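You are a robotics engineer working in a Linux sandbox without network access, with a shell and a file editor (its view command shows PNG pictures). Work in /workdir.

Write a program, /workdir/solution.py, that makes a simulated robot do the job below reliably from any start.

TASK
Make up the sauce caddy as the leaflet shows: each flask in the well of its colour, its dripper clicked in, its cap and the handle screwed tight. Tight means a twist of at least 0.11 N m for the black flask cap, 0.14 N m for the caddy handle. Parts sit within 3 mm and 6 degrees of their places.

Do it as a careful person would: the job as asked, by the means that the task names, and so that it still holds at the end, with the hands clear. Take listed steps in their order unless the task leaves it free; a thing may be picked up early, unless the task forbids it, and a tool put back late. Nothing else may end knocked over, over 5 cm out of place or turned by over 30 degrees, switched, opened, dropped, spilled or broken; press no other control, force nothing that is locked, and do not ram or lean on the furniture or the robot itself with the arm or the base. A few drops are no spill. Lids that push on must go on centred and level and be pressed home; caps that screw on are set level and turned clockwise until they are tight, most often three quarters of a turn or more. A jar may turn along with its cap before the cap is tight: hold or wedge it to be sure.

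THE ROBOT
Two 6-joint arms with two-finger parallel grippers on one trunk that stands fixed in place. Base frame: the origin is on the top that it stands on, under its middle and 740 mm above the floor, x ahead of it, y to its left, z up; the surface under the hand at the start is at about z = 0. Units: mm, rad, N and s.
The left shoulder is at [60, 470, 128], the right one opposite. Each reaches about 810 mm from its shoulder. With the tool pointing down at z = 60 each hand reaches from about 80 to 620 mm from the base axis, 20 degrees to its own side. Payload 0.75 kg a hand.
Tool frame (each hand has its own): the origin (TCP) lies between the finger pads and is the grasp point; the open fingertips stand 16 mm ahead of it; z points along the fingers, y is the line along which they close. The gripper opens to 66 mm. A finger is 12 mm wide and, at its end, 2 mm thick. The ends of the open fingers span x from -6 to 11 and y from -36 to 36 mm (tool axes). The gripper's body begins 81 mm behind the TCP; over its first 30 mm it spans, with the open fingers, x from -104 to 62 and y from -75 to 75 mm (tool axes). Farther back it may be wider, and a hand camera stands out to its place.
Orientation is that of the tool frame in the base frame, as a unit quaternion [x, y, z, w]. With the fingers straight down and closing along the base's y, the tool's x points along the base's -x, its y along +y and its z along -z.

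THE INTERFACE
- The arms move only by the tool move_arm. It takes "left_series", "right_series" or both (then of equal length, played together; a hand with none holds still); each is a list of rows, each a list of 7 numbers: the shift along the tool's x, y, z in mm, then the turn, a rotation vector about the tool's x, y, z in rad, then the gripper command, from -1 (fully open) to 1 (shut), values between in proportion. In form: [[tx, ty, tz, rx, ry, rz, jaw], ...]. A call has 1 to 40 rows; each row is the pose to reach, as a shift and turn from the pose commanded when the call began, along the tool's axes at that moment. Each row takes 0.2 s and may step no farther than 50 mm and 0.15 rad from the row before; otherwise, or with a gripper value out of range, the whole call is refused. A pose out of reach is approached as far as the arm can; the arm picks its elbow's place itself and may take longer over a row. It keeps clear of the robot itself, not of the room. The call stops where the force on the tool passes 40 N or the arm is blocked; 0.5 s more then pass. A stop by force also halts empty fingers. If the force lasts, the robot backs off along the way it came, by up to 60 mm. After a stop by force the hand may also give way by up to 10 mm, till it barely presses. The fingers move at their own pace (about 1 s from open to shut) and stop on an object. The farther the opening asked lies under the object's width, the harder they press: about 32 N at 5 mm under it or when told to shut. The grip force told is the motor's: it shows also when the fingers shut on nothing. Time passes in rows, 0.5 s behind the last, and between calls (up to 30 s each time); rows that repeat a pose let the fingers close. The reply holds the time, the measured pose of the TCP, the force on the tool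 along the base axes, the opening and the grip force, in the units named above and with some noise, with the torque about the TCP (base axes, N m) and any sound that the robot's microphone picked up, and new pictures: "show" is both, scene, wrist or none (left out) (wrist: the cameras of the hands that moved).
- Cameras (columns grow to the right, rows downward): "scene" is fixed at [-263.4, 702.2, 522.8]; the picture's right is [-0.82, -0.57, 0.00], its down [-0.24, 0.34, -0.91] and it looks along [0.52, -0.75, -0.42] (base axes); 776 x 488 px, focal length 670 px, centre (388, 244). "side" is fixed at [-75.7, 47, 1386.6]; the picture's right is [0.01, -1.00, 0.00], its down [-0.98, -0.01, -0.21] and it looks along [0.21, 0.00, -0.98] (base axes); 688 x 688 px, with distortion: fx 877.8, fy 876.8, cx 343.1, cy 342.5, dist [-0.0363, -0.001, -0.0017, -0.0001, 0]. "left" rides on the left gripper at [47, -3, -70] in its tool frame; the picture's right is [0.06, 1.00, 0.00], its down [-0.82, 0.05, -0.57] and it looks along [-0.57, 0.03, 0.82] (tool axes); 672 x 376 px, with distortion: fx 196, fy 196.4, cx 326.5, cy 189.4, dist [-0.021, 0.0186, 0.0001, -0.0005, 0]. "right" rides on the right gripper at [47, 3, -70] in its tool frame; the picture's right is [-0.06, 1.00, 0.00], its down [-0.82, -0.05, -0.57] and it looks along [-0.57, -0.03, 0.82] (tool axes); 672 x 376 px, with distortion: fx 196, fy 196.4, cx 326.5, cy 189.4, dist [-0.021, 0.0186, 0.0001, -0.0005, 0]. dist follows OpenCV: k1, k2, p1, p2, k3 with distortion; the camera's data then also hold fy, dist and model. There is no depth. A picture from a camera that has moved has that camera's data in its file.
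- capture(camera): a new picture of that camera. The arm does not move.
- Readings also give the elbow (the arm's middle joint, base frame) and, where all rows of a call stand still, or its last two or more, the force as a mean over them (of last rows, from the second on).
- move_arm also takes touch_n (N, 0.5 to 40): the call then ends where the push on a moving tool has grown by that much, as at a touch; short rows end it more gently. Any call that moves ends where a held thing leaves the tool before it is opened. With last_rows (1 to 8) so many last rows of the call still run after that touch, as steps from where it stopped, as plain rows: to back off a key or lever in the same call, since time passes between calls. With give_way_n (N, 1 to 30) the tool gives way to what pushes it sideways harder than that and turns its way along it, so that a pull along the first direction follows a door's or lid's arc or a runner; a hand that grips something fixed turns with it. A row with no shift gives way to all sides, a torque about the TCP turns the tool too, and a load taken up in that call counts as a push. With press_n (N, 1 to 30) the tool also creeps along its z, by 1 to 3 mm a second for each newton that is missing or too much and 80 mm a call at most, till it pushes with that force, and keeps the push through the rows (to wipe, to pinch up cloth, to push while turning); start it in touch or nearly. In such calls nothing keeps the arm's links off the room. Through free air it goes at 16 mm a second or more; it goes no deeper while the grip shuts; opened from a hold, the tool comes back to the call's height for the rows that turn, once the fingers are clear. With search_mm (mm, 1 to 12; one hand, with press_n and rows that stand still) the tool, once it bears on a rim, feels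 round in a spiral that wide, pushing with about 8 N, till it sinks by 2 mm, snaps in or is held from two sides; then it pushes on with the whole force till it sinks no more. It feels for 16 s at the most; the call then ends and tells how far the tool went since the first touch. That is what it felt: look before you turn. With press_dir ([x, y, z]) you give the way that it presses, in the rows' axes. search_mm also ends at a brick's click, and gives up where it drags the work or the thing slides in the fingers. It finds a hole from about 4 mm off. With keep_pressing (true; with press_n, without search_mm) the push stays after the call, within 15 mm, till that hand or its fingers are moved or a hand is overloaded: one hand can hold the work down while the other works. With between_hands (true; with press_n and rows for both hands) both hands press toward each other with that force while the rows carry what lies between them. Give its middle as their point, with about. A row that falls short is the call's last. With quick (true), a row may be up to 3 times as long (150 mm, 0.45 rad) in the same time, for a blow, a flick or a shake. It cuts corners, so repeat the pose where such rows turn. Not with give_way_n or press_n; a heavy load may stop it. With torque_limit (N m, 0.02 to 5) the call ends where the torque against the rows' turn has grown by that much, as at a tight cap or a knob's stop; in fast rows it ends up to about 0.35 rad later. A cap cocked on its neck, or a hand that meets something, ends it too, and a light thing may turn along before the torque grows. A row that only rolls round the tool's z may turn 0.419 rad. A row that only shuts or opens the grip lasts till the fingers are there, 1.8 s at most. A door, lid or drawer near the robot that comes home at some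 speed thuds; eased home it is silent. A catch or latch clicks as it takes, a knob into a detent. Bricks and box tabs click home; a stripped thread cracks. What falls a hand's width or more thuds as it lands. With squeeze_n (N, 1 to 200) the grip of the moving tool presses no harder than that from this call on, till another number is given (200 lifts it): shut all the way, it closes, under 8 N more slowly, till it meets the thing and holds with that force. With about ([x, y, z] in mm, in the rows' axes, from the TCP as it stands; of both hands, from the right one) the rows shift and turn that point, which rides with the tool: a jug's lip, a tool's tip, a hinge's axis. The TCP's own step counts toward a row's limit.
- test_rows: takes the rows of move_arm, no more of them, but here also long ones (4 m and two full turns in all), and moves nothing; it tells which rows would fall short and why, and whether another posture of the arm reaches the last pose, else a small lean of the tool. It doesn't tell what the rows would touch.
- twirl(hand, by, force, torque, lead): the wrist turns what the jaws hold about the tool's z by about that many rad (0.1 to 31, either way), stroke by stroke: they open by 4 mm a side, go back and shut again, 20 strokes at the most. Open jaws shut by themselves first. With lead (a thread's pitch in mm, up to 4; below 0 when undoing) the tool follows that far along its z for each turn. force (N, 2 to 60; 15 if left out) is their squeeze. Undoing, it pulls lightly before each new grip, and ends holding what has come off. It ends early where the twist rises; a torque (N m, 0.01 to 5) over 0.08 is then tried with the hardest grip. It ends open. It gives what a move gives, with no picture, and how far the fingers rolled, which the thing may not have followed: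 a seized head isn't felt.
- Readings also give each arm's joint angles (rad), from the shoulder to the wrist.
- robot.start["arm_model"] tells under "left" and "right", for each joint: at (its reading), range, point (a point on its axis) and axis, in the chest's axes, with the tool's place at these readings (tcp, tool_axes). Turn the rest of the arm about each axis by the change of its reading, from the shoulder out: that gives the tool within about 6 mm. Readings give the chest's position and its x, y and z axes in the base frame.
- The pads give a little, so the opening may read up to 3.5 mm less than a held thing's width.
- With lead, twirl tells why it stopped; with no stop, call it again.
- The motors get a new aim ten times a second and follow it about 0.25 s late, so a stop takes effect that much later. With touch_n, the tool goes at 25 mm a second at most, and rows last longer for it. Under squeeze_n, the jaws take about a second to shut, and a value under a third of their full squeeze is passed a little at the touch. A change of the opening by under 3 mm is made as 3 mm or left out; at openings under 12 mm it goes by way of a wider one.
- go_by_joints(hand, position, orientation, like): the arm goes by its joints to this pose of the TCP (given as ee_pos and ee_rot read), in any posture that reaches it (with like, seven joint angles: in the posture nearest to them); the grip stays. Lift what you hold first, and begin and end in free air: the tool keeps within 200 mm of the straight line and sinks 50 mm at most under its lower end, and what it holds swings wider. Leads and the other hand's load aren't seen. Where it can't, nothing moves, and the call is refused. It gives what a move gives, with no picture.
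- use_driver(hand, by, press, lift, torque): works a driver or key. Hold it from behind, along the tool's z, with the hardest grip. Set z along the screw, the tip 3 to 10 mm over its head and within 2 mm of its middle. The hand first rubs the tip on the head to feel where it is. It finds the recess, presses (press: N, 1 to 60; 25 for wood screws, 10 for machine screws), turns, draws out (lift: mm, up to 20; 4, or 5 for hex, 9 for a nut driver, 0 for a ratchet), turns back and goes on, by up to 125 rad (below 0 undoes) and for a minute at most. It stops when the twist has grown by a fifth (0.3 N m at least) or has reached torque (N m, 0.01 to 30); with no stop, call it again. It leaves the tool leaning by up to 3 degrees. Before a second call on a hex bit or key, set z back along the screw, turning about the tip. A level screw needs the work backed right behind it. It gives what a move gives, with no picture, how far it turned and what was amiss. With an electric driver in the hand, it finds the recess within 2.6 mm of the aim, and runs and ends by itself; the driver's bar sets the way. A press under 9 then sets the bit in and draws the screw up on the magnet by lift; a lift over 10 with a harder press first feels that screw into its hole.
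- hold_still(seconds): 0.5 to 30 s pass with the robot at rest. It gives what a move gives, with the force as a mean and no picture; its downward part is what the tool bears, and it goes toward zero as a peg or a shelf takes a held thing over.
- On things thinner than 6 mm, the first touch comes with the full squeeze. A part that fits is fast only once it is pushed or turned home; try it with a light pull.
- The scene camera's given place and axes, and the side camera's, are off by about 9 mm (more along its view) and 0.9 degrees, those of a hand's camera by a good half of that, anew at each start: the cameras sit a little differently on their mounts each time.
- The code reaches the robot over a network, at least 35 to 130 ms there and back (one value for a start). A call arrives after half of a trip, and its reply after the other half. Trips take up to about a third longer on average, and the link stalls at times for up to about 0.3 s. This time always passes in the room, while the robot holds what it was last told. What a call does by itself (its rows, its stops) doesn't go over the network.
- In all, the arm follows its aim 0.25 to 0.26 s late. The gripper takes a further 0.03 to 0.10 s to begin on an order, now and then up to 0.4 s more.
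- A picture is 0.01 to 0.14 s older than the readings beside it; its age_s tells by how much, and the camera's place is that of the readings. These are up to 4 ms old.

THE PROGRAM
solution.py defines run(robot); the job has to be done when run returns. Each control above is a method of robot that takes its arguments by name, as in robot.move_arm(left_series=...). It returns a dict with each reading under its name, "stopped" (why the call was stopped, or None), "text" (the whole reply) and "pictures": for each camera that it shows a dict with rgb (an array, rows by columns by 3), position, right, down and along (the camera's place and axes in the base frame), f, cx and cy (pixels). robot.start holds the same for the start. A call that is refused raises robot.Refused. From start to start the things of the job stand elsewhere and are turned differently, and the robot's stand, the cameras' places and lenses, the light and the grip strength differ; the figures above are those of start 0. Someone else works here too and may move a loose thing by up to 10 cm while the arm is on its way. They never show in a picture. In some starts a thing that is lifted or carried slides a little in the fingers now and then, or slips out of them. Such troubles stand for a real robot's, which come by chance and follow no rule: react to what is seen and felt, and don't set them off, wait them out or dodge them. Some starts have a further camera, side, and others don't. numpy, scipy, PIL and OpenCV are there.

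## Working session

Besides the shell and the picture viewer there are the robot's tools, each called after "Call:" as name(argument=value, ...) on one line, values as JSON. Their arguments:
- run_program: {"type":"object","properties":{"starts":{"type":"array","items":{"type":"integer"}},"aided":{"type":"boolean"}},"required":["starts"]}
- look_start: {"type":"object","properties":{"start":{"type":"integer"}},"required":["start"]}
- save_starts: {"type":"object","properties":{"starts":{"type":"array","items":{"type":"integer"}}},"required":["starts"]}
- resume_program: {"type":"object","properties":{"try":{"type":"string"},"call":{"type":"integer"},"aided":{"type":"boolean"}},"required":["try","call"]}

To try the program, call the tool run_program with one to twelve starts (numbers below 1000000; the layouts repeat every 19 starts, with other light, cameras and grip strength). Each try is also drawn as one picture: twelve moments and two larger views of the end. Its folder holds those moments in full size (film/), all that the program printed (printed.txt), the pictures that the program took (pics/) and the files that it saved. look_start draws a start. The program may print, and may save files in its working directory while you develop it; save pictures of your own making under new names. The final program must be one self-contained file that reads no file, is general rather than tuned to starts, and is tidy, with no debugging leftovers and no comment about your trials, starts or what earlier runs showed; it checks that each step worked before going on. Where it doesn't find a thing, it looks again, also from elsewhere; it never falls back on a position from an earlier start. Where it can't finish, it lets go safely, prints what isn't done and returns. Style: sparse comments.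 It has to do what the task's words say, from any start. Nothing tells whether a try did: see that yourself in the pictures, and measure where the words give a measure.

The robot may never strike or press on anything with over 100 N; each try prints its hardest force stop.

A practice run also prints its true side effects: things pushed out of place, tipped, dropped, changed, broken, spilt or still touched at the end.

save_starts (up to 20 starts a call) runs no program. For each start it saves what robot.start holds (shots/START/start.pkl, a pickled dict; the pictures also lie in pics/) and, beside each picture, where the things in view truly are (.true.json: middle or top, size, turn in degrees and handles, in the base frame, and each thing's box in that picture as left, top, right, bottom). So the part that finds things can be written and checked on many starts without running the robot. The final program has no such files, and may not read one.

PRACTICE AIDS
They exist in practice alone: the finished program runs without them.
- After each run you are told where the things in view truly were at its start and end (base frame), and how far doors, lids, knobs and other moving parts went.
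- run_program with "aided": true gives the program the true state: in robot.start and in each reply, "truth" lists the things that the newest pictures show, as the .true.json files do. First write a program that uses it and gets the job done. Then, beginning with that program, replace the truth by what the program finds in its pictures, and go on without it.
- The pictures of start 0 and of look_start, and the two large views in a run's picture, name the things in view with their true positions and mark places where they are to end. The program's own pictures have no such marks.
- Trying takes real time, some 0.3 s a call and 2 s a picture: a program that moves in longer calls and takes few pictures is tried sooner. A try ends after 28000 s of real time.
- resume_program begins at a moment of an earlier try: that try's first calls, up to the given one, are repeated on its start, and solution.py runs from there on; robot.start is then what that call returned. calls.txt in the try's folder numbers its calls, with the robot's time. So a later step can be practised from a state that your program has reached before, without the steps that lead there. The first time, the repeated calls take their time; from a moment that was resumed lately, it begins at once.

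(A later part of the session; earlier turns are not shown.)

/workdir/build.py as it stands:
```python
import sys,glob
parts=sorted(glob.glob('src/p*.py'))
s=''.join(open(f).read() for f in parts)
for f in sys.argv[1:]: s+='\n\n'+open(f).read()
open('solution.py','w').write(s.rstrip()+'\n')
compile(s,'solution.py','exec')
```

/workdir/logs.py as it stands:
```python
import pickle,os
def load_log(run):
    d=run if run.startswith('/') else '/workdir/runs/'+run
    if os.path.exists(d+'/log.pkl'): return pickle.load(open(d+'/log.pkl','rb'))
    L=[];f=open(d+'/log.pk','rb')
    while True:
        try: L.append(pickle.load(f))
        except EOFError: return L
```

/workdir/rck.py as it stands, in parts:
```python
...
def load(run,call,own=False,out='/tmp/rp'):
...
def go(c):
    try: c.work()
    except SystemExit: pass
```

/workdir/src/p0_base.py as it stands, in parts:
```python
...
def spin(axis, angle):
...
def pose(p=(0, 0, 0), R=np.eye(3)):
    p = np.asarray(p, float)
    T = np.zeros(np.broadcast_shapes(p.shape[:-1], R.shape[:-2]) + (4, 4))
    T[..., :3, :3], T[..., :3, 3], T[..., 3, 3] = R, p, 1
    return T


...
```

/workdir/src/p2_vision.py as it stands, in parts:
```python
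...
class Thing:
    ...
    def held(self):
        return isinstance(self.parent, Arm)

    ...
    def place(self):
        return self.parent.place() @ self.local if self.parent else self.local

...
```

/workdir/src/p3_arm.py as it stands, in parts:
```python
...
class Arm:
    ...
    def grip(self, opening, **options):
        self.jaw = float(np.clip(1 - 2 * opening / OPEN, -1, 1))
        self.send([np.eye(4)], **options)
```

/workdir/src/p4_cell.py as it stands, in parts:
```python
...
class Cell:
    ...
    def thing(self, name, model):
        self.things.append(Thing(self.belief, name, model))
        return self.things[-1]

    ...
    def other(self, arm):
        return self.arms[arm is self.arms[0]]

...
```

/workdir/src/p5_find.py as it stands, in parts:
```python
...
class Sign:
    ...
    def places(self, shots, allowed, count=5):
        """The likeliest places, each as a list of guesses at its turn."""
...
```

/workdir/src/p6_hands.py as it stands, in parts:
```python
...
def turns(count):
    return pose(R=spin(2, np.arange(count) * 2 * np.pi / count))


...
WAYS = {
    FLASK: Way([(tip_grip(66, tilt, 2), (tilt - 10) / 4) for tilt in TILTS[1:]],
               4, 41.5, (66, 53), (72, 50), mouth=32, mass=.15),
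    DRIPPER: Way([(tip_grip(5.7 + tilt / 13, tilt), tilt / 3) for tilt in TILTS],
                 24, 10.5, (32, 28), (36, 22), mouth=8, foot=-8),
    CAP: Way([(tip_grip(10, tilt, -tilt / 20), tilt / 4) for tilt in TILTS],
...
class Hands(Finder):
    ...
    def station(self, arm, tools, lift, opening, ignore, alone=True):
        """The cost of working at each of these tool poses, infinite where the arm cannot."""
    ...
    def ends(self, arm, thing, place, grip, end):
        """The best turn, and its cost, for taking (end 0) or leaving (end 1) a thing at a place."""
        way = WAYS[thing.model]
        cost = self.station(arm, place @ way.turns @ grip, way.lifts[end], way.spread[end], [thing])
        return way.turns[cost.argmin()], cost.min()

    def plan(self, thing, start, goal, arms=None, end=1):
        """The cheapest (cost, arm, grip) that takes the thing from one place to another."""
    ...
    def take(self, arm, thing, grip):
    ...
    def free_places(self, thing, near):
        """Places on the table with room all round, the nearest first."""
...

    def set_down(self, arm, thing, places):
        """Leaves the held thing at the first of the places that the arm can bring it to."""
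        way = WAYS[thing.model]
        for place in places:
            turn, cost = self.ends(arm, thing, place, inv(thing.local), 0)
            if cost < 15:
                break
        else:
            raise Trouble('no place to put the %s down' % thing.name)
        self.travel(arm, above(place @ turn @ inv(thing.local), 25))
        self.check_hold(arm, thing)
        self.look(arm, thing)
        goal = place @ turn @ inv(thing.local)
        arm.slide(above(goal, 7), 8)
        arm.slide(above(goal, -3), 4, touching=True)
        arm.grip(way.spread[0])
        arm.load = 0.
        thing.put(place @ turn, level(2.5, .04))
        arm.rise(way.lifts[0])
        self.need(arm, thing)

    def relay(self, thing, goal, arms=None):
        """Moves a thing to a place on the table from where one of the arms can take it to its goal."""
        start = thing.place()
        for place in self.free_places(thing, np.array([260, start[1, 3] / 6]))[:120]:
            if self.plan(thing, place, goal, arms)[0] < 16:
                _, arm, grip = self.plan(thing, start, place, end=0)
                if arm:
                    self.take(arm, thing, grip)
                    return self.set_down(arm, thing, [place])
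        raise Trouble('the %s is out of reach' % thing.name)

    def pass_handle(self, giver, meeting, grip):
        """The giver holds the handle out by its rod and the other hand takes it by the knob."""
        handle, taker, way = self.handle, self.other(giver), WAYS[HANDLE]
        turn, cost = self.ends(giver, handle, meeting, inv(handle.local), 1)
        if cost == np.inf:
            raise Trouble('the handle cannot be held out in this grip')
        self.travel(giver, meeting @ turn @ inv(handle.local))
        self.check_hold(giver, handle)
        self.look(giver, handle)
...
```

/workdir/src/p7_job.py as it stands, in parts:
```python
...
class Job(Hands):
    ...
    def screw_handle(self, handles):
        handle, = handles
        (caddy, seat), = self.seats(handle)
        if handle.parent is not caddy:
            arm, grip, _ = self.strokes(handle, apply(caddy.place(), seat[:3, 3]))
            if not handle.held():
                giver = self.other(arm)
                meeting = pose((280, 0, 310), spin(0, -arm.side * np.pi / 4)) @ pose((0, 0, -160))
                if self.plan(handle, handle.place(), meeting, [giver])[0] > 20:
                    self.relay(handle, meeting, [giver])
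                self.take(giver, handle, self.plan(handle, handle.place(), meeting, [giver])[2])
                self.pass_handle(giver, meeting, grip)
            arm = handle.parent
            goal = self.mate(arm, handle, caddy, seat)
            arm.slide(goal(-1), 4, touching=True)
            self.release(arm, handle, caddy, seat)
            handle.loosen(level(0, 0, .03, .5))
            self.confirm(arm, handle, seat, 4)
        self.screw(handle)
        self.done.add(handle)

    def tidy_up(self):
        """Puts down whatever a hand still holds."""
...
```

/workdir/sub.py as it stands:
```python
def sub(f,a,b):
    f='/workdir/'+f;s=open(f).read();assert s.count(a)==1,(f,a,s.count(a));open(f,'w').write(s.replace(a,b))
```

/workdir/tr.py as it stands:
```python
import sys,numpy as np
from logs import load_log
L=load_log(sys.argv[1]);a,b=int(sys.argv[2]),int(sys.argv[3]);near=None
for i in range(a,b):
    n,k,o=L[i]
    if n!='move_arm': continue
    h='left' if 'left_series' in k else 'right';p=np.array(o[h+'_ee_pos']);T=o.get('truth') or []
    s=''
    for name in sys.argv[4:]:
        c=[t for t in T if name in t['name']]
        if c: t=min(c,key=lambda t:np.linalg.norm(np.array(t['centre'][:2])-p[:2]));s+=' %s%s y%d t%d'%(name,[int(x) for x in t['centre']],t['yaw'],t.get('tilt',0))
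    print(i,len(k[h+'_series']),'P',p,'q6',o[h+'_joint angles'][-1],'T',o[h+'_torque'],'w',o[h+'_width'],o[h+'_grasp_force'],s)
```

```bash
cd /workdir && cat src/p2_vision.py src/p5_find.py exp/full.py
```

```text
# ---------------------------------------------------------------- seeing

def sample(image, pixels):
    flat = pixels.reshape(-1, 2).astype(np.float32)
    padded = np.vstack([flat, np.zeros((1024 - len(flat) % 1024, 2), np.float32)]).reshape(-1, 1024, 2)
    values = cv2.remap(image, padded, None, cv2.INTER_LINEAR, borderMode=cv2.BORDER_REPLICATE)
    return values.reshape(-1, *image.shape[2:])[:len(flat)].reshape(pixels.shape[:-1] + image.shape[2:])


class Shot:
    """A hand camera's picture, scaled so that the table top is about (1, 1, 1)."""

    def __init__(self, arm, picture):
        self.arm, self.rgb, self.opening = arm, picture['rgb'], arm.opening
        self.focal = np.array([picture['f'], picture.get('fy', picture['f'])])
        self.centre = np.array([picture['cx'], picture['cy']])
        self.lens = picture.get('dist', np.zeros(5))
        self.q = inverse(inv(arm.stand) @ camera_pose(picture) @ inv(arm.mount))
        self.blurs = {}
        self.cover()

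    def image(self, blur=0):
        if blur not in self.blurs:
            image = (self.rgb / self.arm.table_colour).astype(np.float32)
            self.blurs[blur] = cv2.GaussianBlur(image, (0, 0), blur) if blur else image
        return self.blurs[blur]

    def pixels(self, points):
        depth = np.maximum(points[..., 2], 1e-3)
        x, y = np.clip(points[..., 0] / depth, -4, 4), np.clip(points[..., 1] / depth, -4, 4)
        k1, k2, p1, p2, k3 = self.lens
        r = x * x + y * y
        gain = 1 + r * (k1 + r * (k2 + r * k3))
        return np.stack([x * gain + 2 * p1 * x * y + p2 * (r + 2 * x * x),
                         y * gain + p1 * (r + 2 * y * y) + 2 * p2 * x * y], -1) * self.focal + self.centre

    def cover(self):
        """Masks the picture's border and the fingers."""
        mask = np.zeros(self.rgb.shape[:2], np.uint8)
        for side in (-1, 1):
            y = side * self.opening / 2
            corners = [(-15.14, y + side * 3.5, -30), (-0.56, y, 16), (9.38, y, 16), (9.38, y + side * 1.4, 16),
                       (17.4, y + side * 16.6, -22)]
            u = self.pixels(apply(inv(self.arm.eye()), corners))
            below = u[0] + 3 * (u[0] - u[1])
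            outline = np.vstack([below, u, u[-1] + (side * 700, -25), below + (side * 900, 0)])
            cv2.fillPoly(mask, [np.round(outline).astype(np.int32)], 1)
        mask[[0, -1]] = mask[:, [0, -1]] = 1
        self.free = cv2.distanceTransform(1 - mask, cv2.DIST_L2, 3)

    def shows(self, points, margin=3):
        return (points[..., 2] > 15) & (sample(self.free, self.pixels(points)) > margin)


def camera_pose(picture):
    axes = np.array([picture['right'], picture['down'], picture['along']], float).T
    return pose(picture['position'], Rotation.from_matrix(axes).as_matrix())


def hidden(points, blockers, depth=0.):
    """Which points, in camera axes, lie behind one of the (pose, model) blockers."""
    rays, lengths = unit(points), norm(points, axis=1)
    result = np.zeros(len(points), bool)
    for place, model in blockers:
        middle = apply(place, model.middle)
        near = (norm(np.cross(rays, middle), axis=1) < model.size) & (lengths > rays @ middle - model.size) & ~result
        if near.any():
            far = np.minimum(lengths[near], rays[near] @ middle + model.size)
            along = np.maximum(far[:, None] - np.r_[1.5, 3, 5, np.arange(8, 2 * model.size, 4)], 0)
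            inside = distance(model.solids, apply(inv(place), rays[near, None] * along[..., None])) < -depth
            result[near] = inside.any(1)
    return result


class Edges:
    """The edge points of a model that a shot should show when the model is at this place."""

    def __init__(self, shot, model, place, blockers):
        rows = model.edges(inv(place)[:3, 3])
        u = shot.pixels(apply(place, rows[:, :3]))
        along = shot.pixels(apply(place, rows[:, :3] + FINE * rows[:, 3:6])) - u
        walked = np.cumsum(np.minimum(norm(along, axis=1), model.spacing)) // model.spacing
        keep = np.diff(walked, prepend=0) > 0
        seen = apply(place, rows[keep, :3])
        shown = shot.shows(seen) if model.solids else (u[keep] > 3).all(1)
        shown[shown] = ~hidden(seen[shown], blockers)
        shown[shown] = ~hidden(seen[shown], [(place, model)], 0.7)
        keep[keep] = shown
        rows, self.u, self.along = rows[keep], u[keep], unit(along[keep])
        self.points, self.weights, self.thin = rows[:, :3], rows[:, 9:12], rows[:, 12] > 0
        motion = np.stack([shot.pixels(apply(place, self.points + .01 * d)) - self.u for d in (X, Y, Z)], 1) / .01
        normal = self.along[:, ::-1] * (-1, 1)
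        self.normal = normal * np.sign(np.einsum('ni,nij,nj->n', rows[:, 6:9], motion, normal))[:, None]
        slope = np.einsum('nij,nj->ni', motion, self.normal)
        self.jacobian = np.hstack([slope, np.cross(self.points, slope)])
        self.scatter = rows[:, 13] * np.hypot(1, 0.5 * norm(slope, axis=1))

    def contrast(self, shot, places, scale):
        """How well the picture fits each of many nearby places, at a coarse scale."""
        pick = np.flatnonzero(~self.thin)
        pick = pick[::1 + len(pick) // 70]
        u, image, reach = shot.pixels(apply(places, self.points[pick])), shot.image(scale / 2), scale * self.normal[pick]
        step = ((sample(image, u + reach) - sample(image, u - reach)) * self.weights[pick]).sum(-1)
        return np.tanh(step / 0.3).mean(-1)

    def search(self, shot, reach):
        """Offset in pixels to the best edge along each normal, whether there is one, and whether all is dark there."""
        s = np.arange(-reach - 2.5, reach + 2.6, .5)
        line = self.u[:, None] + self.normal[:, None] * s[:, None]
        profile = sum(sample(shot.image(), line + self.along[:, None] * a) for a in (-1, 0, 1)) / 3
        f = (profile * self.weights[:, None]).sum(-1)
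        response = np.where(self.thin[:, None], f[:, 4:-4] - (f[:, :-8] + f[:, 8:]) / 2,
                            (f[:, 6:-2] + f[:, 5:-3] - f[:, 3:-5] - f[:, 2:-6]) / 2)
        a, b, c, s = response[:, :-2], response[:, 1:-1], response[:, 2:], s[5:-5]
        strength = np.where((b >= a) & (b >= c) & (b > 0.03), np.sqrt(abs(b)), 0) * np.exp(-.5 * (s / reach) ** 2)
        best = np.arange(len(f)), strength.argmax(1)
        a, b, c = a[best], b[best], c[best]
        offset = s[best[1]] + np.clip(.25 * (a - c) / np.minimum(a - 2 * b + c, -1e-6), -.5, .5)
        return offset, strength[best] > 0, profile.mean(-1).max(1) < .45


class Match:
    """Fits a model to a shot, from a place in camera axes with the given covariance."""

    def __init__(self, shot, model, place, covariance, blockers):
        self.step, self.share, self.count, self.surprise = np.zeros(6), 0., 0, 0.
        edges = Edges(shot, model, place, blockers)
        if len(edges.u) < 10:
            return
        covariance = covariance + np.diag([.15] * 3 + [.001] * 3) ** 2
        spread = np.sqrt(((edges.jacobian @ covariance) * edges.jacobian).sum(1).mean())
        if spread > 1.2 and not edges.thin.all():
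            self.step = self.roam(shot, edges, place, covariance, spread)
        for reach in (5, 3, 2, 2) if spread > 0.7 else (3, 2):
            edges = Edges(shot, model, place @ nudge(self.step), blockers)
            self.count = len(edges.u)
            if self.count < 10:
                return
            offset, found, murky = edges.search(shot, reach)
            fits = self.solve(edges, offset, found, covariance, reach)
        self.share = fits.sum() / np.where(murky & ~fits, .3, 1).sum()
        self.surprise = self.step @ np.linalg.solve(covariance, self.step)

    @staticmethod
    def roam(shot, edges, place, covariance, spread):
        random, root = np.random.default_rng(0), np.linalg.cholesky(covariance)
        best, width = np.zeros((1, 6)), 1.5
        while True:
            count = int(np.clip(300 * spread * width, 400, 3000))
            draws = np.vstack([best, best[random.integers(len(best), size=count)] + width * random.normal(size=(count, 6))])
            steps = draws @ root.T
            scale = float(np.clip(round(spread * width / 4), 2, 6))
            score = edges.contrast(shot, place @ pose(steps[:, :3], rot(steps[:, 3:])), scale)
            best = draws[np.argsort(0.003 * (draws ** 2).sum(1) - score)[:12]]
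            width *= 0.35
            if spread * width < 0.8:
                return root @ best[0]

    def solve(self, edges, offset, found, covariance, reach):
        # A common inward or outward bias of each kind of edge is estimated along and dropped.
        _, kind = np.unique(edges.weights @ (1, 3, 7) + edges.thin, return_inverse=True)
        J = np.hstack([edges.jacobian, np.eye(kind.max() + 1)[kind]])
        prior = np.diag(np.r_[np.ones(6), np.bincount(kind) / np.bincount(kind, edges.scatter)]) ** 2
        prior[:6, :6] = inv(covariance)
        target, residual = offset + edges.jacobian @ self.step, offset
        noise = edges.scatter ** 2 * max(1, len(J) / 40)
        for limit in np.geomspace(2. * reach, .4 * reach, 6):
            weight = found * np.clip(1 - (residual / np.maximum(limit, 3.3 * edges.scatter)) ** 2, 0, 1) ** 2 / noise
            normal = J.T @ (J * weight[:, None]) + prior
            solution = np.linalg.solve(normal, J.T @ (weight * target))
            residual = target - J @ solution
        self.step, total = solution[:6], inv(inv(normal)[:6, :6])
        self.information, self.pull = total - prior[:6, :6], total @ self.step
        return found & (abs(residual) < np.minimum(2.3 * edges.scatter, 1.3))


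class Belief:
    """The joint covariance of all arms and things."""

    def __init__(self):
        self.P, self.members = np.zeros((0, 0)), []

    def enrol(self, member, sigma):
        member.slot = slice(len(self.P), len(self.P) + len(sigma))
        self.P = np.pad(self.P, (0, len(sigma)))
        self.P[member.slot, member.slot] = np.diag(sigma) ** 2
        self.members.append(member)

    def save(self):
        return self.P.copy(), [dict(vars(member)) for member in self.members]

    def load(self, saved):
        self.P = saved[0].copy()
        for member, values in zip(self.members, saved[1]):
            vars(member).update(values)

    def fade(self, slot, keep, covariance):
        self.P[slot] *= keep
        self.P[:, slot] *= keep
        self.P[slot, slot] += covariance

    def fuse(self, H, information, pull):
        floor = np.diag([.08] * 3 + [.0008] * 3) ** 2
        gain = self.P @ H.T @ inv(np.eye(6) + information @ (H @ self.P @ H.T + floor))
        change = gain @ pull
        self.P -= gain @ information @ H @ self.P
        self.P = (self.P + self.P.T) / 2
        for member in self.members:
            member.correct(change[member.slot])


def level(shift, turn, tip=0.0005, rise=0.05):
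    return np.array([shift, shift, rise, tip, tip, turn])


class Thing:
    """A part, placed on the table (no parent), in a hand or on another part."""

    def __init__(self, belief, name, model):
        self.belief, self.name, self.model = belief, name, model
        self.parent, self.local, self.share = None, None, 0.
        belief.enrol(self, np.zeros(6))

    def put(self, local, sigma, parent=None):
        self.parent, self.local = parent, local
        self.belief.fade(self.slot, 0, 0)
        self.loosen(sigma)

    def held(self):
        return isinstance(self.parent, Arm)

    def covariance(self, sigma):
        """A held thing turns about the grasp point, any other about its own origin."""
        axes = inv(twists(self.local if self.held() else pose(R=self.local[:3, :3])))
        return axes @ np.diag(sigma) ** 2 @ axes.T

    def loosen(self, sigma):
        """Allows for a move of about sigma, in the parent's axes."""
        self.belief.fade(self.slot, 1, self.covariance(sigma))

    def hand_to(self, parent):
        """Lets the thing ride on another parent, keeping all that is known of its place."""
        place, P = self.place(), self.belief.P
        rows = inv(twists(place)) @ (self.jacobian() - (parent.jacobian() if parent else 0))
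        P[self.slot] = rows @ P
        P[:, self.slot] = P @ rows.T
        self.parent, self.local = parent, inv(parent.place()) @ place if parent else place

    def correct(self, change):
        if self.local is not None:
            self.local = self.local @ nudge(change)

    def place(self):
        return self.parent.place() @ self.local if self.parent else self.local

    def jacobian(self):
        J = self.parent.jacobian() if self.parent else np.zeros((6, len(self.belief.P)))
        J[:, self.slot] = twists(self.place())
        return J

    def root(self):
        return self.parent.root() if isinstance(self.parent, Thing) else self

    def rides_on(self, other):
        return self is other or self.parent is other or isinstance(self.parent, Thing) and self.parent.rides_on(other)


# ---------------------------------------------------------------- finding things

# Ranges of brightness, log(red / green) and log(green / blue), all relative to the table top.
HUES = {'dark': ((0, .5), (-.2, .16), (-.5, .1)), 'wood': ((0, .9), (.17, .6), (-.15, .4)),
        'red': ((0, 3), (.5, 9), (-1, .4)), 'yellow': ((.25, 3), (-.05, .4), (.42, 9)),
        'green': ((0, 3), (-9, -.18), (-.1, 9)), 'brown': ((0, .8), (.13, .55), (-.15, .45)),
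        'beech': ((.4, 1.4), (.06, .24), (.1, .5)), 'white': ((.9, 3), (-.2, .04), (-.4, -.06))}
CELL = 3.
TABLE = np.stack(np.meshgrid(np.arange(-130, 740, CELL), np.arange(-570, 570, CELL), 0, indexing='ij'), -1)[:, :, 0]


def hue_map(shot, hue):
    image = shot.image(.7)
    logs = np.log(image + .03)
    features = image.mean(-1), logs[..., 0] - logs[..., 1], logs[..., 1] - logs[..., 2]
    return np.all([(f > low) & (f < high) for f, (low, high) in zip(features, HUES[hue])], 0).astype(np.float32)


def evidence(shots, hue, points):
    """The share of the shots, near ones counting most, that show this hue at each point."""
    total, weight = 0, 0.15
    for shot in shots:
        seen = apply(inv(shot.arm.place(shot.q) @ shot.arm.eye()), points)
        trust = shot.shows(seen) * (350 / np.maximum(norm(seen, axis=-1), 250)) ** 3
        total, weight = total + trust * sample(hue_map(shot, hue), shot.pixels(seen)), weight + trust
    return (total / weight).astype(np.float32)


def patch(x, y, hx, hy, radius=0):
    return x, y, -1e3, 1e3, hx, hy, radius


class Sign:
    """How a thing shows from above at a height: (hue, patches, gap to a band round them without that hue)."""

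    def __init__(self, height, parts, yaws=(0,), guesses=(0,), rest=np.eye(4), sigma=level(4, .05)):
        self.height, self.parts, self.rest, self.sigma = height, parts, rest, sigma
        self.yaws, self.guesses = np.radians(yaws), np.radians(guesses)

    def places(self, shots, allowed, count=5):
        """The likeliest places, each as a list of guesses at its turn."""
        span = np.arange(-100, 101) * CELL
        offsets = np.stack(np.meshgrid(span, span, 0, indexing='ij'), -1)[:, :, 0]
        scores = np.zeros((len(self.yaws), *TABLE.shape[:2]), np.float32)
        for hue, patches, gap in self.parts:
            seen = evidence(shots, hue, TABLE + self.height * Z)
            for score, yaw in zip(scores, self.yaws):
                away = distance(patches, offsets @ spin(2, yaw))
                inside, band = away <= 0, (away > gap) & (away < 1.5 * gap + 6)
                score += cv2.filter2D(seen, -1, inside / inside.sum() - band / band.sum()) / len(self.parts)
        best = scores.max(0) * allowed
        for _ in range(count):
            at = np.unravel_index(best.argmax(), best.shape)
            if best[at] > 0.12:
                yaw = self.yaws[scores[:, at[0], at[1]].argmax()]
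                yield [pose(TABLE[at], spin(2, yaw + guess)) @ self.rest for guess in self.guesses]
                best[norm(TABLE - TABLE[at], axis=-1) < 25] = 0


SIGNS = {
    'leaflet': Sign(0, [('white', [patch(0, 6, 210, 6)], 3)], range(-135, -44, 2),
                    rest=pose(R=spin(0, -.47)), sigma=level(1, .01)),
    'caddy': Sign(35, [('wood', [patch(0, 0, 75, 75, 75)], 30)], guesses=range(0, 90, 15), sigma=level(12, .1)),
    'holder': Sign(26, [('beech', [patch(0, 0, 104, 18)], 10), ('white', [patch(*s[:2, 3], 7, 7, 7) for s in SOCKETS], 8)],
                   range(0, 360, 4)),
    'cap': Sign(16, [('dark', [patch(0, 0, 9, 9, 9)], 16)], sigma=level(4, 0)),
    'handle': Sign(11, [('wood', [patch(73, 0, 10, 10, 10)], 10), ('yellow', [patch(-14, 0, 70, 3)], 6)],
                   range(0, 360, 3), rest=LYING, sigma=level(3, .03, .004, .3)),
    **{hue + ' flask': Sign(78, [(hue, [patch(0, 0, 15, 15, 15)], 20)], guesses=(0, 30, 60), sigma=level(4, .2))
       for hue in WELLS},
}


class Finder(Cell):
    """Finds things by their colours, and makes sure of them by their edges."""

    def fit(self, thing, shots, most):
        """Measures a thing in the shots that show it best; returns the share of its edges found in them."""
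        def shown(shot):
            view = inv(shot.arm.place(shot.q) @ shot.arm.eye())
            blockers = [(view @ other.place(), other.model) for other in self.known(thing)]
            return len(Edges(shot, thing.model, view @ thing.place(), blockers).u)

        counts = np.array([shown(shot) for shot in shots])
        best = [k for k in np.argsort(-counts)[:most] if counts[k] > max(12, counts.max() / 4)]
        shares = [self.measure(shots[k], [thing]) for k in best]
        return counts[best] @ shares / (counts[best].sum() + 10)

    def detect(self, thing, shots):
        """Looks all over the table for a thing, apart from where others are known to stand."""
        sign, allowed = SIGNS[thing.name], np.ones(TABLE.shape[:2], bool)
        others = [other for other in self.known() if not other.rides_on(thing)]
        for place, model in [(other.place(), other.model) for other in others] + [(np.eye(4), FIXTURES)]:
            allowed &= distance(model.solids, apply(inv(place), TABLE + 10 * Z)) > 0
        before = self.belief.save()
        best, after = SEEN, None
        for guesses in sign.places(shots, allowed):
            for place in guesses:
                thing.put(place, sign.sigma)
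                share = self.fit(thing, shots, 5) if thing.model.outlines else 1
                self.say_find(thing, place, share)
                if share > best:
                    best, after = share, self.belief.save()
                self.belief.load(before)
            if best > 0.62:
                break
        if after:
            self.belief.load(after)
            if thing is self.caddy:
                self.read_labels(shots)
        return after is not None

    def say_find(self, thing, place, share):
        pass

    def read_labels(self, shots):
        """Turns the caddy by the quarter turns that put its coloured labels right."""
        quarters = pose(R=spin(2, np.arange(4) * np.pi / 2))
        votes = sum(evidence(shots, hue, apply(self.caddy.place() @ quarters, [(x + d, np.sign(y) * 67, CADDY_TOP)
                                                                              for d in (-8, 0, 8)])).mean(1)
                    for hue, (x, y) in WELLS.items() if hue != 'brown')
        self.caddy.put(self.caddy.place() @ quarters[votes.argmax()], level(1.5, .01))

    def survey(self):
        self.park(self.arms[1])
        shots = []
        for arm in self.arms:
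            views = self.sweep(arm, SURVEYS[0])
            arm.table_colour = np.median(np.vstack([shot.rgb[shot.free > 5][::50] for shot in views]), 0)
            self.fit_fingers(arm, views)
            shots += views
        for thing in self.study(shots):
            if thing.local is None:
                self.find_again(thing)
        for dripper, socket in zip(self.drippers, SOCKETS):
            dripper.put(socket, level(.3, .001), self.holder)

    def study(self, shots):
        """Checks or finds all that stands on the table; returns the things that the shots do not show.

        The caddy comes first, since the sight of it straightens out both arms.
        """
        if self.leaflet.local is None:
            if self.detect(self.caddy, shots):
                self.fit(self.caddy, shots, len(shots))
            self.detect(self.leaflet, shots)
        loose = [thing for thing in self.things if thing.model.outlines and thing.name in SIGNS and not thing.parent]
        lost = [thing for thing in loose if thing.local is None or self.fit(thing, shots, 4) < SEEN]
        old = [thing.local for thing in lost]
        for thing in lost:
            thing.local = None
        missing = [thing for thing in lost if not self.detect(thing, shots)]
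        for thing, local in zip(lost, old):
            if thing in missing:
                thing.local = local
        for arm in self.arms:
            arm.read(arm.reply)
        return missing

    def find_again(self, thing):
        """Looks the table over afresh, then also from elsewhere, for a thing or for what it stands on."""
        shots = []
        for views in SURVEYS[::-1]:
            shots += [shot for arm in self.arms if not self.load_of(arm) for shot in self.sweep(arm, views)]
            if thing.root() not in self.study(shots):
                return
        raise Trouble('the %s cannot be found' % thing.name)


import pickle, time, sys, traceback, os
np.set_printoptions(precision=2,suppress=True,linewidth=200)
class Logged:
    def __init__(s,robot):
        s.r=robot;s.start=robot.start;s.Refused=robot.Refused;s.n=0;s.t=0;s.f=open('log.pk','wb');s.put('start',{},robot.start);s.truth=[]
    def put(s,*e): pickle.dump(e,s.f);s.f.flush()
    def __getattr__(s,name):
        def call(**k):
            o=getattr(s.r,name)(**k);s.n+=1;s.t=o.get('t',s.t);s.put(name,k,o);s.truth=o.get('truth') or s.truth
            extra=[l for l in o['text'].split('\n') if 'sound' in l.lower() or 'heard' in l.lower()]
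            if o.get('stopped') or extra: s.c.say('!!',o.get('stopped'),*extra)
            return o
        return call
class Dev(Job):
    def __init__(s,robot):
        s.out=open('say.txt','w');robot.c=s;Arm.log=staticmethod(lambda *w:s.say('       ',*w));super().__init__(robot)
    def say(s,*w): print('%d %.0fs'%(s.robot.n,s.robot.t),*[round(x,3) if isinstance(x,float) else x for x in w],file=s.out,flush=True)
    def say_find(s,t,p,sh): s.say('   find',t.name,p[:2,3].round(),round(sh,2))
    def note(s,group,best,a):
        g=[t for t in group if t.match.count>=10]
        if g: s.say('      look %.2f%s'%(best,'' if a is None else ' SLACK %.1f'%a[0]),' | '.join('%s n%d %.2f su%.0f %s'%(t.name[:6],t.match.count,t.match.share,t.match.surprise,np.round(t.match.step[:3],1)) for t in g))
    def attempt(s,step,*a):
        try: step(*a);s.say('OK',step.__name__);ok=True
        except (Trouble,s.robot.Refused) as e:
            s.say('TROUBLE',step.__name__,e,'<',' '.join('%s:%d'%(f.name,f.lineno) for f in traceback.extract_tb(sys.exc_info()[2])[1:]));print(s.robot.n,e);ok=False
            s.troubles=getattr(s,'troubles',0)+1
            if s.troubles>MAX_TROUBLES: raise SystemExit
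        s.dump();return ok
    def dump(c):
        ids=c.arms+c.things;n=c.things[-1].slot.stop
        d=dict(P=c.belief.P[:n,:n],active=c.active and c.arms.index(c.active),done=[ids.index(t) for t in c.done],
           arms=[{k:getattr(a,k) for k in ('error','table_colour','jaw','load','slack','q_seen','mount','aimed','q','opening','reply')} for a in c.arms],
           things=[(t.parent and ids.index(t.parent),t.local) for t in c.things])
        os.makedirs('ck',exist_ok=True);pickle.dump(d,open('ck/%d.ck'%c.robot.n,'wb'))
    def restore(c,path):
        d=pickle.load(open(path,'rb'));ids=c.arms+c.things
        c.belief.P=d['P'];c.active=None if d['active'] is None else c.arms[d['active']];c.done={ids[k] for k in d['done']}
        for a,v in zip(c.arms,d['arms']): a.__dict__.update(v)
        for t,(p,l) in zip(c.things,d['things']): t.parent=None if p is None else ids[p];t.local=l
        c.survey=lambda:None
MAX_TROUBLES=8
RESUME=None
def run(robot):
    t0=time.process_time();r=Logged(robot)
    if RESUME: r.start=pickle.load(open('/workdir/shots/0/start.pkl','rb'))
    c=Dev(r)
    if RESUME: c.restore('/workdir/runs/%s/ck/%d.ck'%RESUME)
    try: print('missing',c.work())
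    except SystemExit: print('gave up')
    except Exception: traceback.print_exc(file=sys.stdout);traceback.print_exc(file=c.out)
    print('cpu %.0f calls %d'%(time.process_time()-t0,r.n))
```

View /workdir/start0/pics/000_scene.png

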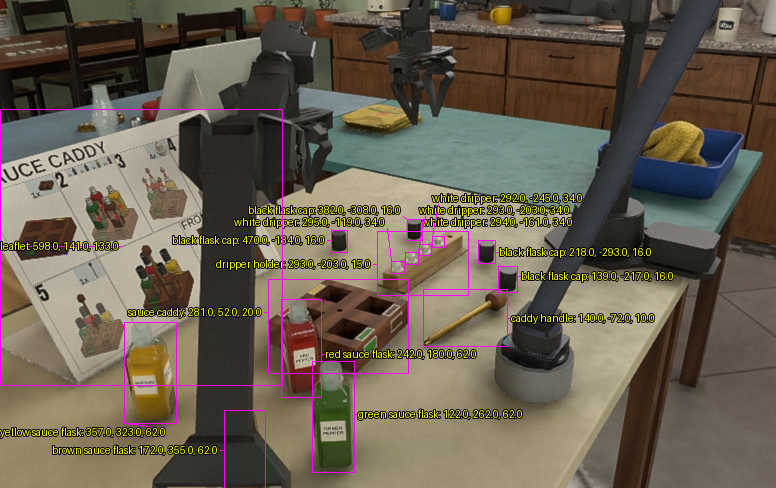

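```bash
cd /workdir && grep -v '      look' runs/023_start46/say.txt | grep -n -A12 -B8 'no place' | head -80; cat rck.py; cat t_plan.py
```

```text
248-713 1105s    turn 11 42 0.19 21.6 [-2.2 -9.2  3.6] [ 5.72 -5.99  2.18] None
249-714 1107s  stroke 42 0.0 0.1 [  0.19  -0.03 111.8 ]
250-719 1115s    turn 5 46 0.56 27.0 [-5.4 -6.7 -0.5] [-5.58  2.55 -0.23] None
251-720 1116s    turn 6 47 0.49 27.7 [-5.1 -5.8  0.2] [-7.16  3.83  0.41] None
252-721 1117s    turn 7 48 0.24 27.0 [-3.  -1.2 -0.1] [-7.7   5.63  0.5 ] None
253-722 1118s  stroke 48 0.33 0.1 [  0.14  -0.05 111.85]
254-724 1120s screwed [  0.17  -0.04 111.83] 1.641
255-724 1120s OK screw_cap
256:734 1134s TROUBLE screw_handle no place to put the handle down < screw_handle:1494 relay:1301 set_down:1280
257-734 1134s TROUBLE screw_handle the handle cannot be brought to its place in this grip < screw_handle:1498 mate:1209
258-741 1144s OK tidy_up
259-798 1234s mate handle 0 [0.2  2.22 2.89] [0.   1.84 0.34] [ 5.3 10.6  7.5]
260-806 1244s mate handle 1 [-0.61  1.09  3.81] [0.2  2.57 0.25] [ 4.8 10.2  5.4]
261-807 1246s mate handle 1 [-0.61  1.09  3.81] [1.75 4.36 0.31] [ 2.9  7.2 13.4]
262-815 1255s mate handle 2 [ 1.6  -2.45  4.79] [0.3  4.14 0.15] [ 5.9 10.9  8.1]
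263-823 1264s mate handle 3 [-1.46  3.66  5.72] [-1.67  2.5   0.26] [1.2 4.7 3.9]
264-824 1266s mate handle 3 [-1.46  3.66  5.72] [-0.77  3.18  0.29] [ 2.4  5.1 12.9]
265-832 1276s mate handle 4 [1.95 0.13 4.57] [ 1.44  2.7  -3.18] [ 7.7 11.4  4.1]
266-833 1278s mate handle 4 [1.95 0.13 4.57] [-0.16  0.71 -6.79] [ 5.7 10.5  4.8]
267-860 1320s TROUBLE screw_handle the handle was not where it had been < screw_handle:1502 confirm:1449 need:1160
268-860 1320s strokes handle right 0.0 34
"""rck.py: load(run, call) -> Dev restored at a checkpoint, with a fake robot replaying the log"""
import sys,os,pickle
from logs import load_log
def load(run,call,own=False,out='/tmp/rp'):
    g={};exec(open('/workdir/runs/%s/solution.py'%run if own else '/workdir/solution.py').read(),g)
    np=g['np'];L=load_log(run);os.makedirs(out,exist_ok=True);os.chdir(out)
    class Fake:
        Refused=KeyError
        def __init__(s): s.start=L[0][2];s.n=call;s.t=0;s.truth=[];s.stop=1e9
        def __getattr__(s,name):
            def f(**k):
                def jaw(k): return [v[0][6] for n,v in k.items() if n.endswith('_series')]
                if s.n>=s.stop or s.n+1>=len(L): raise SystemExit
                if name=='move_arm' and (L[s.n+1][0]!=name or not np.allclose(jaw(L[s.n+1][1]),jaw(k))):
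                    j=s.n+1
                    while L[j][0]==name and not np.allclose(jaw(L[j][1]),jaw(k)): j+=1
                    if L[j][0]!=name:
                        j=s.n
                        while L[j][0]!=name: j-=1
                        return L[j][2]
                    s.n=j;return L[j][2]
                s.n+=1
                while L[s.n][0]!=name:
                    s.n+=1
                s.t=L[s.n][2].get('t',s.t);s.truth=L[s.n][2].get('truth') or s.truth
                return L[s.n][2]
            return f
    c=g['Dev'](Fake());c.dump=lambda:None
    if call: c.restore('/workdir/runs/%s/ck/%d.ck'%(run,call))
    return g,c,L
def overlay(g,c,s,things=None,crop=(150,0,520,376),k=2):
    import cv2;np=g['np'];inv=g['inv']
    im=cv2.resize(s.rgb[:,:,::-1],None,fx=k,fy=k,interpolation=cv2.INTER_CUBIC);arm=s.arm;view=inv(arm.place(s.q)@arm.eye())
    for t in things or c.known():
        E=g['Edges'](s,t.model,view@t.place(),[(view@o.place(),o.model) for o in c.known(t)])
        for u in E.u: im[tuple(np.clip(np.round(u*k+(k-1)/2).astype(int)[::-1],0,np.array(im.shape[:2])-1))]=(255,255,0)
    return im[crop[1]*k:crop[3]*k,crop[0]*k:crop[2]*k].copy()
def watch(g,c,calls,fn):
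    """calls fn(call, shot, things) after each look at these calls"""
    def look(arm,*things):
        keep=[];old=arm.shoot
        arm.shoot=lambda:keep.append(old()) or keep[0]
        out=type(c).look(c,arm,*things);del arm.shoot
        if c.robot.n in calls: fn(c.robot.n,keep[0],things)
        if c.robot.n>=max(calls): raise SystemExit
        return out
    c.look=look
def go(c):
    try: c.work()
    except SystemExit: pass
exec(open('solution.py').read())
import json,glob
class R: Refused=Exception
def truth(n):
    T={}
    for f in glob.glob('shots/%d/pics/*.true.json'%n):
        for t in json.load(open(f))['things']:
            T.setdefault((t['name'],)+tuple(np.round(np.array(t['centre'][:2])/25)),t)
    return list(T.values())
class J(Job):
    def take(s,arm,thing,grip):
        T=thing.place()@grip
        s.travel(arm,above(T,WAYS[thing.model].lifts[0]));thing.put(inv(grip),np.zeros(6),arm)
    def travel(s,arm,goal,speed=0,alone=True):
        if alone and s.active not in (arm,None): s.park(s.active)
        s.active=arm;p=s.route(arm,arm.solve(goal));h=s.load_of(arm);g=s.room(arm,p,arm.opening,carried=h and (h.model,h.local));arm.q=arm.solve(goal)
        if g.min()<min(g[0],g[-1],10)-2: s.out.append('[gap %.0f]'%g.min())
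    def set_down(s,arm,thing,places):
        s.out.append('RELAY%s'%places[0][:2,3].round());thing.put(places[0],np.zeros(6))
    def say(s,*w):
        if w[0]=='fetch': s.out.append('%s%d(%.0f)'%(w[4][0][0],w[4][1]+.5,w[3]) if w[4] else '--')
    def leave(s,arm,part,base,seat):
        way=WAYS[part.model];turn,cost=s.ends(arm,part,base.place()@seat,inv(part.local),1)
        if cost==np.inf: s.out.append('NOMATE')
        s.travel(arm,above(base.place()@seat@turn@inv(part.local),way.lifts[1]));part.put(seat,np.zeros(6),base);s.done.add(part)
if __name__=='__main__':
  for n in map(int,sys.argv[1:]):
    r=R();r.start=pickle.load(open('shots/%d/start.pkl'%n,'rb'));c=J(r);from_truth(c,truth(n));t0=time.time()
    for a in c.arms: a.q=a.solve(pose((270,440*a.side,310),downward(0)))
    c.out=out=[]
    try:
      for parts in (list(c.flasks.values()),c.drippers,c.caps):
        for p in parts:
            if p.local is None:
                out.append('??');b,seat=c.seats(p)[0];p.put(seat,np.zeros(6),b);c.done.add(p)
        while not c.done.issuperset(parts):
            arm,part,base,seat=c.fetch([p for p in parts if p not in c.done]);c.leave(arm,part,base,seat)
            if part.model is CAP:
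                arm,grip,run_=c.strokes(part,part.place()[:3,3]);out.append('S%s%d/%d'%(arm.name[0],180.5-np.degrees(lean(grip)),len(run_)-2));part.local[2,3]=111
        out.append('|')
      h=c.handle;(caddy,seat),=c.seats(h)
      arm,grip,run_=c.strokes(h,apply(caddy.place(),seat[:3,3]));out.append('S%s%d/%d'%(arm.name[0],180.5-np.degrees(lean(grip)),len(run_)-2))
      if h.local is not None:
        giver=c.other(arm);meeting = pose((280, 0, 310), spin(0, -arm.side * np.pi / 4)) @ pose((0, 0, -160))
        p=c.plan(h,h.place(),meeting,[giver])
        if p[0]>20: out.append('c%.0f'%p[0]);c.relay(h,meeting,[giver]);p=c.plan(h,h.place(),meeting,[giver])
        out.append('give %.0f'%p[0]);c.take(giver,h,p[2])
        turn,cost=c.ends(giver,h,meeting,inv(h.local),1);c.travel(giver,meeting@turn@inv(h.local));way=WAYS[HANDLE]
        cost = c.station(arm, h.place() @ way.turns @ grip, 1, 56, [h], alone=False);out.append('knob %.0f'%cost.min())
        grip = way.turns[cost.argmin()] @ grip;c.travel(arm,h.place()@above(grip,55),alone=False);arm.q=arm.solve(h.place()@grip);h.put(inv(grip),np.zeros(6),arm)
        giver.q=giver.solve(giver.place()@pose((0,0,-60)));c.park(giver);c.active=arm;c.leave(arm,h,caddy,seat)
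    except Exception as e: out.append('ERR '+repr(e))
    print(n,'%.0fs'%(time.time()-t0),' '.join(out),flush=True)
```

```bash
cd /workdir && cat > /tmp/a.py <<'E'
import sys;sys.path.insert(0,'/workdir')
from rck import *
g,c,L=load('023_start46',724)
np=g['np'];inv=g['inv']
old=c.set_down
def sd(arm,thing,places):
    print('set_down',arm.name,places[0].round(2),thing.local.round(2))
    way=g['WAYS'][thing.model]
    print(c.ends(arm,thing,places[0],inv(thing.local),0))
    tools=places[0]@way.turns@inv(thing.local)
    print(c.station(arm,tools,50,32,[thing]))
    print(tools[:,:3,3].round(1)[:3], tools[:,:3,2].round(2)[:3])
    raise SystemExit
c.set_down=sd
ot=c.take
def tk(arm,thing,grip):
    print('take',arm.name,thing.place().round(2),grip.round(2));ot(arm,thing,grip)
c.take=tk
go(c)
E
python /tmp/a.py
```

```text
take right [[  -0.05   -0.64   -0.76   83.53]
 [   0.05   -0.76    0.64 -205.06]
 [  -1.      0.      0.07    3.93]
 [   0.      0.      0.      1.  ]] [[  0.     0.26   0.97 -12.07]
 [ -0.     0.97  -0.26   3.24]
 [ -1.     0.     0.    89.  ]
 [  0.     0.     0.     1.  ]]
set_down right [[   0.     -1.      0.    200.  ]
 [   0.07    0.      1.   -116.29]
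 [  -1.      0.      0.07    3.97]
 [   0.      0.      0.      1.  ]] [[-0.    0.01 -1.   91.82]
 [ 0.26  0.97  0.01 -0.57]
 [ 0.97 -0.26 -0.   11.95]
 [ 0.    0.    0.    1.  ]]
(array([[ 1., -0.,  0.,  0.],
       [ 0.,  1.,  0.,  0.],
       [ 0.,  0.,  1.,  0.],
       [ 0.,  0.,  0.,  1.]]), np.float64(5.139267388325301))
[5.14  inf  inf  inf  inf  inf  inf  inf  inf  inf  inf  inf  inf  inf  inf  inf  inf  inf  inf  inf  inf  inf  inf  inf]
[[197.1 -25.4  21.6]
 [200.1 -25.5  22. ]
 [203.1 -25.4  21.6]] [[ 0.26  0.06 -0.96]
 [ 0.    0.07 -1.  ]
 [-0.26  0.06 -0.96]]
```

```bash
cd /workdir && sed -i "s/load('023_start46',724)/load('023_start46',724,True)/" /tmp/a.py && python /tmp/a.py; python tr.py 023_start46 724 734 handle | cut -c1-220
```

```text
take right [[  -0.05   -0.64   -0.76   83.53]
 [   0.05   -0.76    0.64 -205.06]
 [  -1.      0.      0.07    3.93]
 [   0.      0.      0.      1.  ]] [[  0.     0.26   0.97 -12.07]
 [ -0.     0.97  -0.26   3.24]
 [ -1.     0.     0.    89.  ]
 [  0.     0.     0.     1.  ]]
set_down right [[   0.     -1.      0.    200.  ]
 [   0.07    0.      1.   -116.29]
 [  -1.      0.      0.07    3.97]
 [   0.      0.      0.      1.  ]] [[ 0.02 -0.   -1.   92.45]
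 [ 0.25  0.97  0.    0.05]
 [ 0.97 -0.25  0.02  9.16]
 [ 0.    0.    0.    1.  ]]
(array([[ 1., -0.,  0.,  0.],
       [ 0.,  1.,  0.,  0.],
       [ 0.,  0.,  1.,  0.],
       [ 0.,  0.,  0.,  1.]]), np.float64(inf))
[inf inf inf inf inf inf inf inf inf inf inf inf inf inf inf inf inf inf inf inf inf inf inf inf]
[[197.5 -24.9  20.7]
 [200.3 -25.   21. ]
 [203.  -24.9  20.5]] [[ 0.25  0.08 -0.96]
 [-0.01  0.09 -1.  ]
 [-0.26  0.08 -0.96]]
725 1 P [280.8 -65.  161.4] q6 -1.333 T [-0.05, 0.05, -0.04] w 32.0 0.1  handle[13, -150, 10] y-116 t86
726 15 P [  23.9 -152.5   66.3] q6 -0.386 T [0.05, 0.06, 0.04] w 32.0 0.0  handle[13, -150, 10] y-116 t86
728 6 P [  22.7 -152.3   30.8] q6 -0.311 T [-0.1, 0.0, 0.03] w 32.0 0.0  handle[13, -150, 10] y-116 t86
730 7 P [  21.4 -153.3   18.6] q6 -0.295 T [-0.1, -0.01, 0.0] w 32.0 0.2  handle[13, -150, 10] y-116 t86
731 1 P [  21.6 -153.1   18.3] q6 -0.29 T [-0.08, -0.01, 0.04] w 8.6 26.8  handle[12, -152, 10] y-117 t86
733 9 P [  22.5 -154.    69.6] q6 -0.393 T [0.07, -0.01, -0.03] w 8.6 26.9  handle[12, -153, 62] y-115 t86
```

```bash
cd /workdir && cat > /tmp/e.py <<'E'
from sub import sub
sub('src/p6_hands.py','''    def set_down(self, arm, thing, places):
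        """Leaves the held thing at the first of the places that the arm can bring it to."""
        way = WAYS[thing.model]
        for place in places:
            turn, cost = self.ends(arm, thing, place, inv(thing.local), 0)
            if cost < 15:
                break''','''    def set_down(self, arm, thing, places, suits=lambda place: True):
        """Leaves the held thing at the first of the places that the arm can bring it to and that suits."""
        way = WAYS[thing.model]
        for place in places:
            turn, cost = self.ends(arm, thing, place, inv(thing.local), 0)
            if cost < 15 and suits(place):
                break''')
sub('src/p6_hands.py','''        start = thing.place()
        for place in self.free_places(thing, np.array([260, start[1, 3] / 6]))[:120]:
            if self.plan(thing, place, goal, arms)[0] < 16:
                _, arm, grip = self.plan(thing, start, place, end=0)
                if arm:
                    self.take(arm, thing, grip)
                    return self.set_down(arm, thing, [place])
''','''        def suits(place):
            return self.plan(thing, place, goal, arms)[0] < 16

        start = thing.place()
        places = self.free_places(thing, np.array([260, start[1, 3] / 6]))[:160]
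        for k, place in enumerate(places):
            _, arm, grip = self.plan(thing, start, place, end=0) if suits(place) else (0, None, None)
            if arm:
                self.take(arm, thing, grip)
                return self.set_down(arm, thing, places[k:], suits)
''')
sub('src/p7_job.py','''            if not handle.held():
                giver = self.other(arm)
                meeting = pose((280, 0, 310), spin(0, -arm.side * np.pi / 4)) @ pose((0, 0, -160))
                if self.plan(handle, handle.place(), meeting, [giver])[0] > 20:
                    self.relay(handle, meeting, [giver])
                self.take(giver, handle, self.plan(handle, handle.place(), meeting, [giver])[2])
                self.pass_handle(giver, meeting, grip)
''','''            if not self.held_by_knob():
                giver = self.other(arm)
                meeting = pose((280, 0, 310), spin(0, -arm.side * np.pi / 4)) @ pose((0, 0, -160))
                if handle.parent is arm:
                    self.tidy_up()
                if not handle.held():
                    if self.plan(handle, handle.place(), meeting, [giver])[0] > 20:
                        self.relay(handle, meeting, [giver])
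                    self.take(giver, handle, self.plan(handle, handle.place(), meeting, [giver])[2])
                self.pass_handle(giver, meeting, grip)
''')
sub('src/p6_hands.py','''    def pass_handle(self, giver''','''    def held_by_knob(self):
        return self.handle.held() and inv(self.handle.local)[2, 3] > 145

    def pass_handle(self, giver''')
E
PYTHONPATH=/workdir python /tmp/e.py && python build.py exp/full.py && sed -i "s/load('023_start46',724,True)/load('023_start46',724)/; s/def sd(arm,thing,places)/def sd(arm,thing,places,suits)/" /tmp/a.py && python /tmp/a.py | tail -5
```

```text
[[197.1 -25.4  21.6]
 [200.1 -25.5  22. ]
 [203.1 -25.4  21.6]] [[ 0.26  0.06 -0.96]
 [ 0.    0.07 -1.  ]
 [-0.26  0.06 -0.96]]
```

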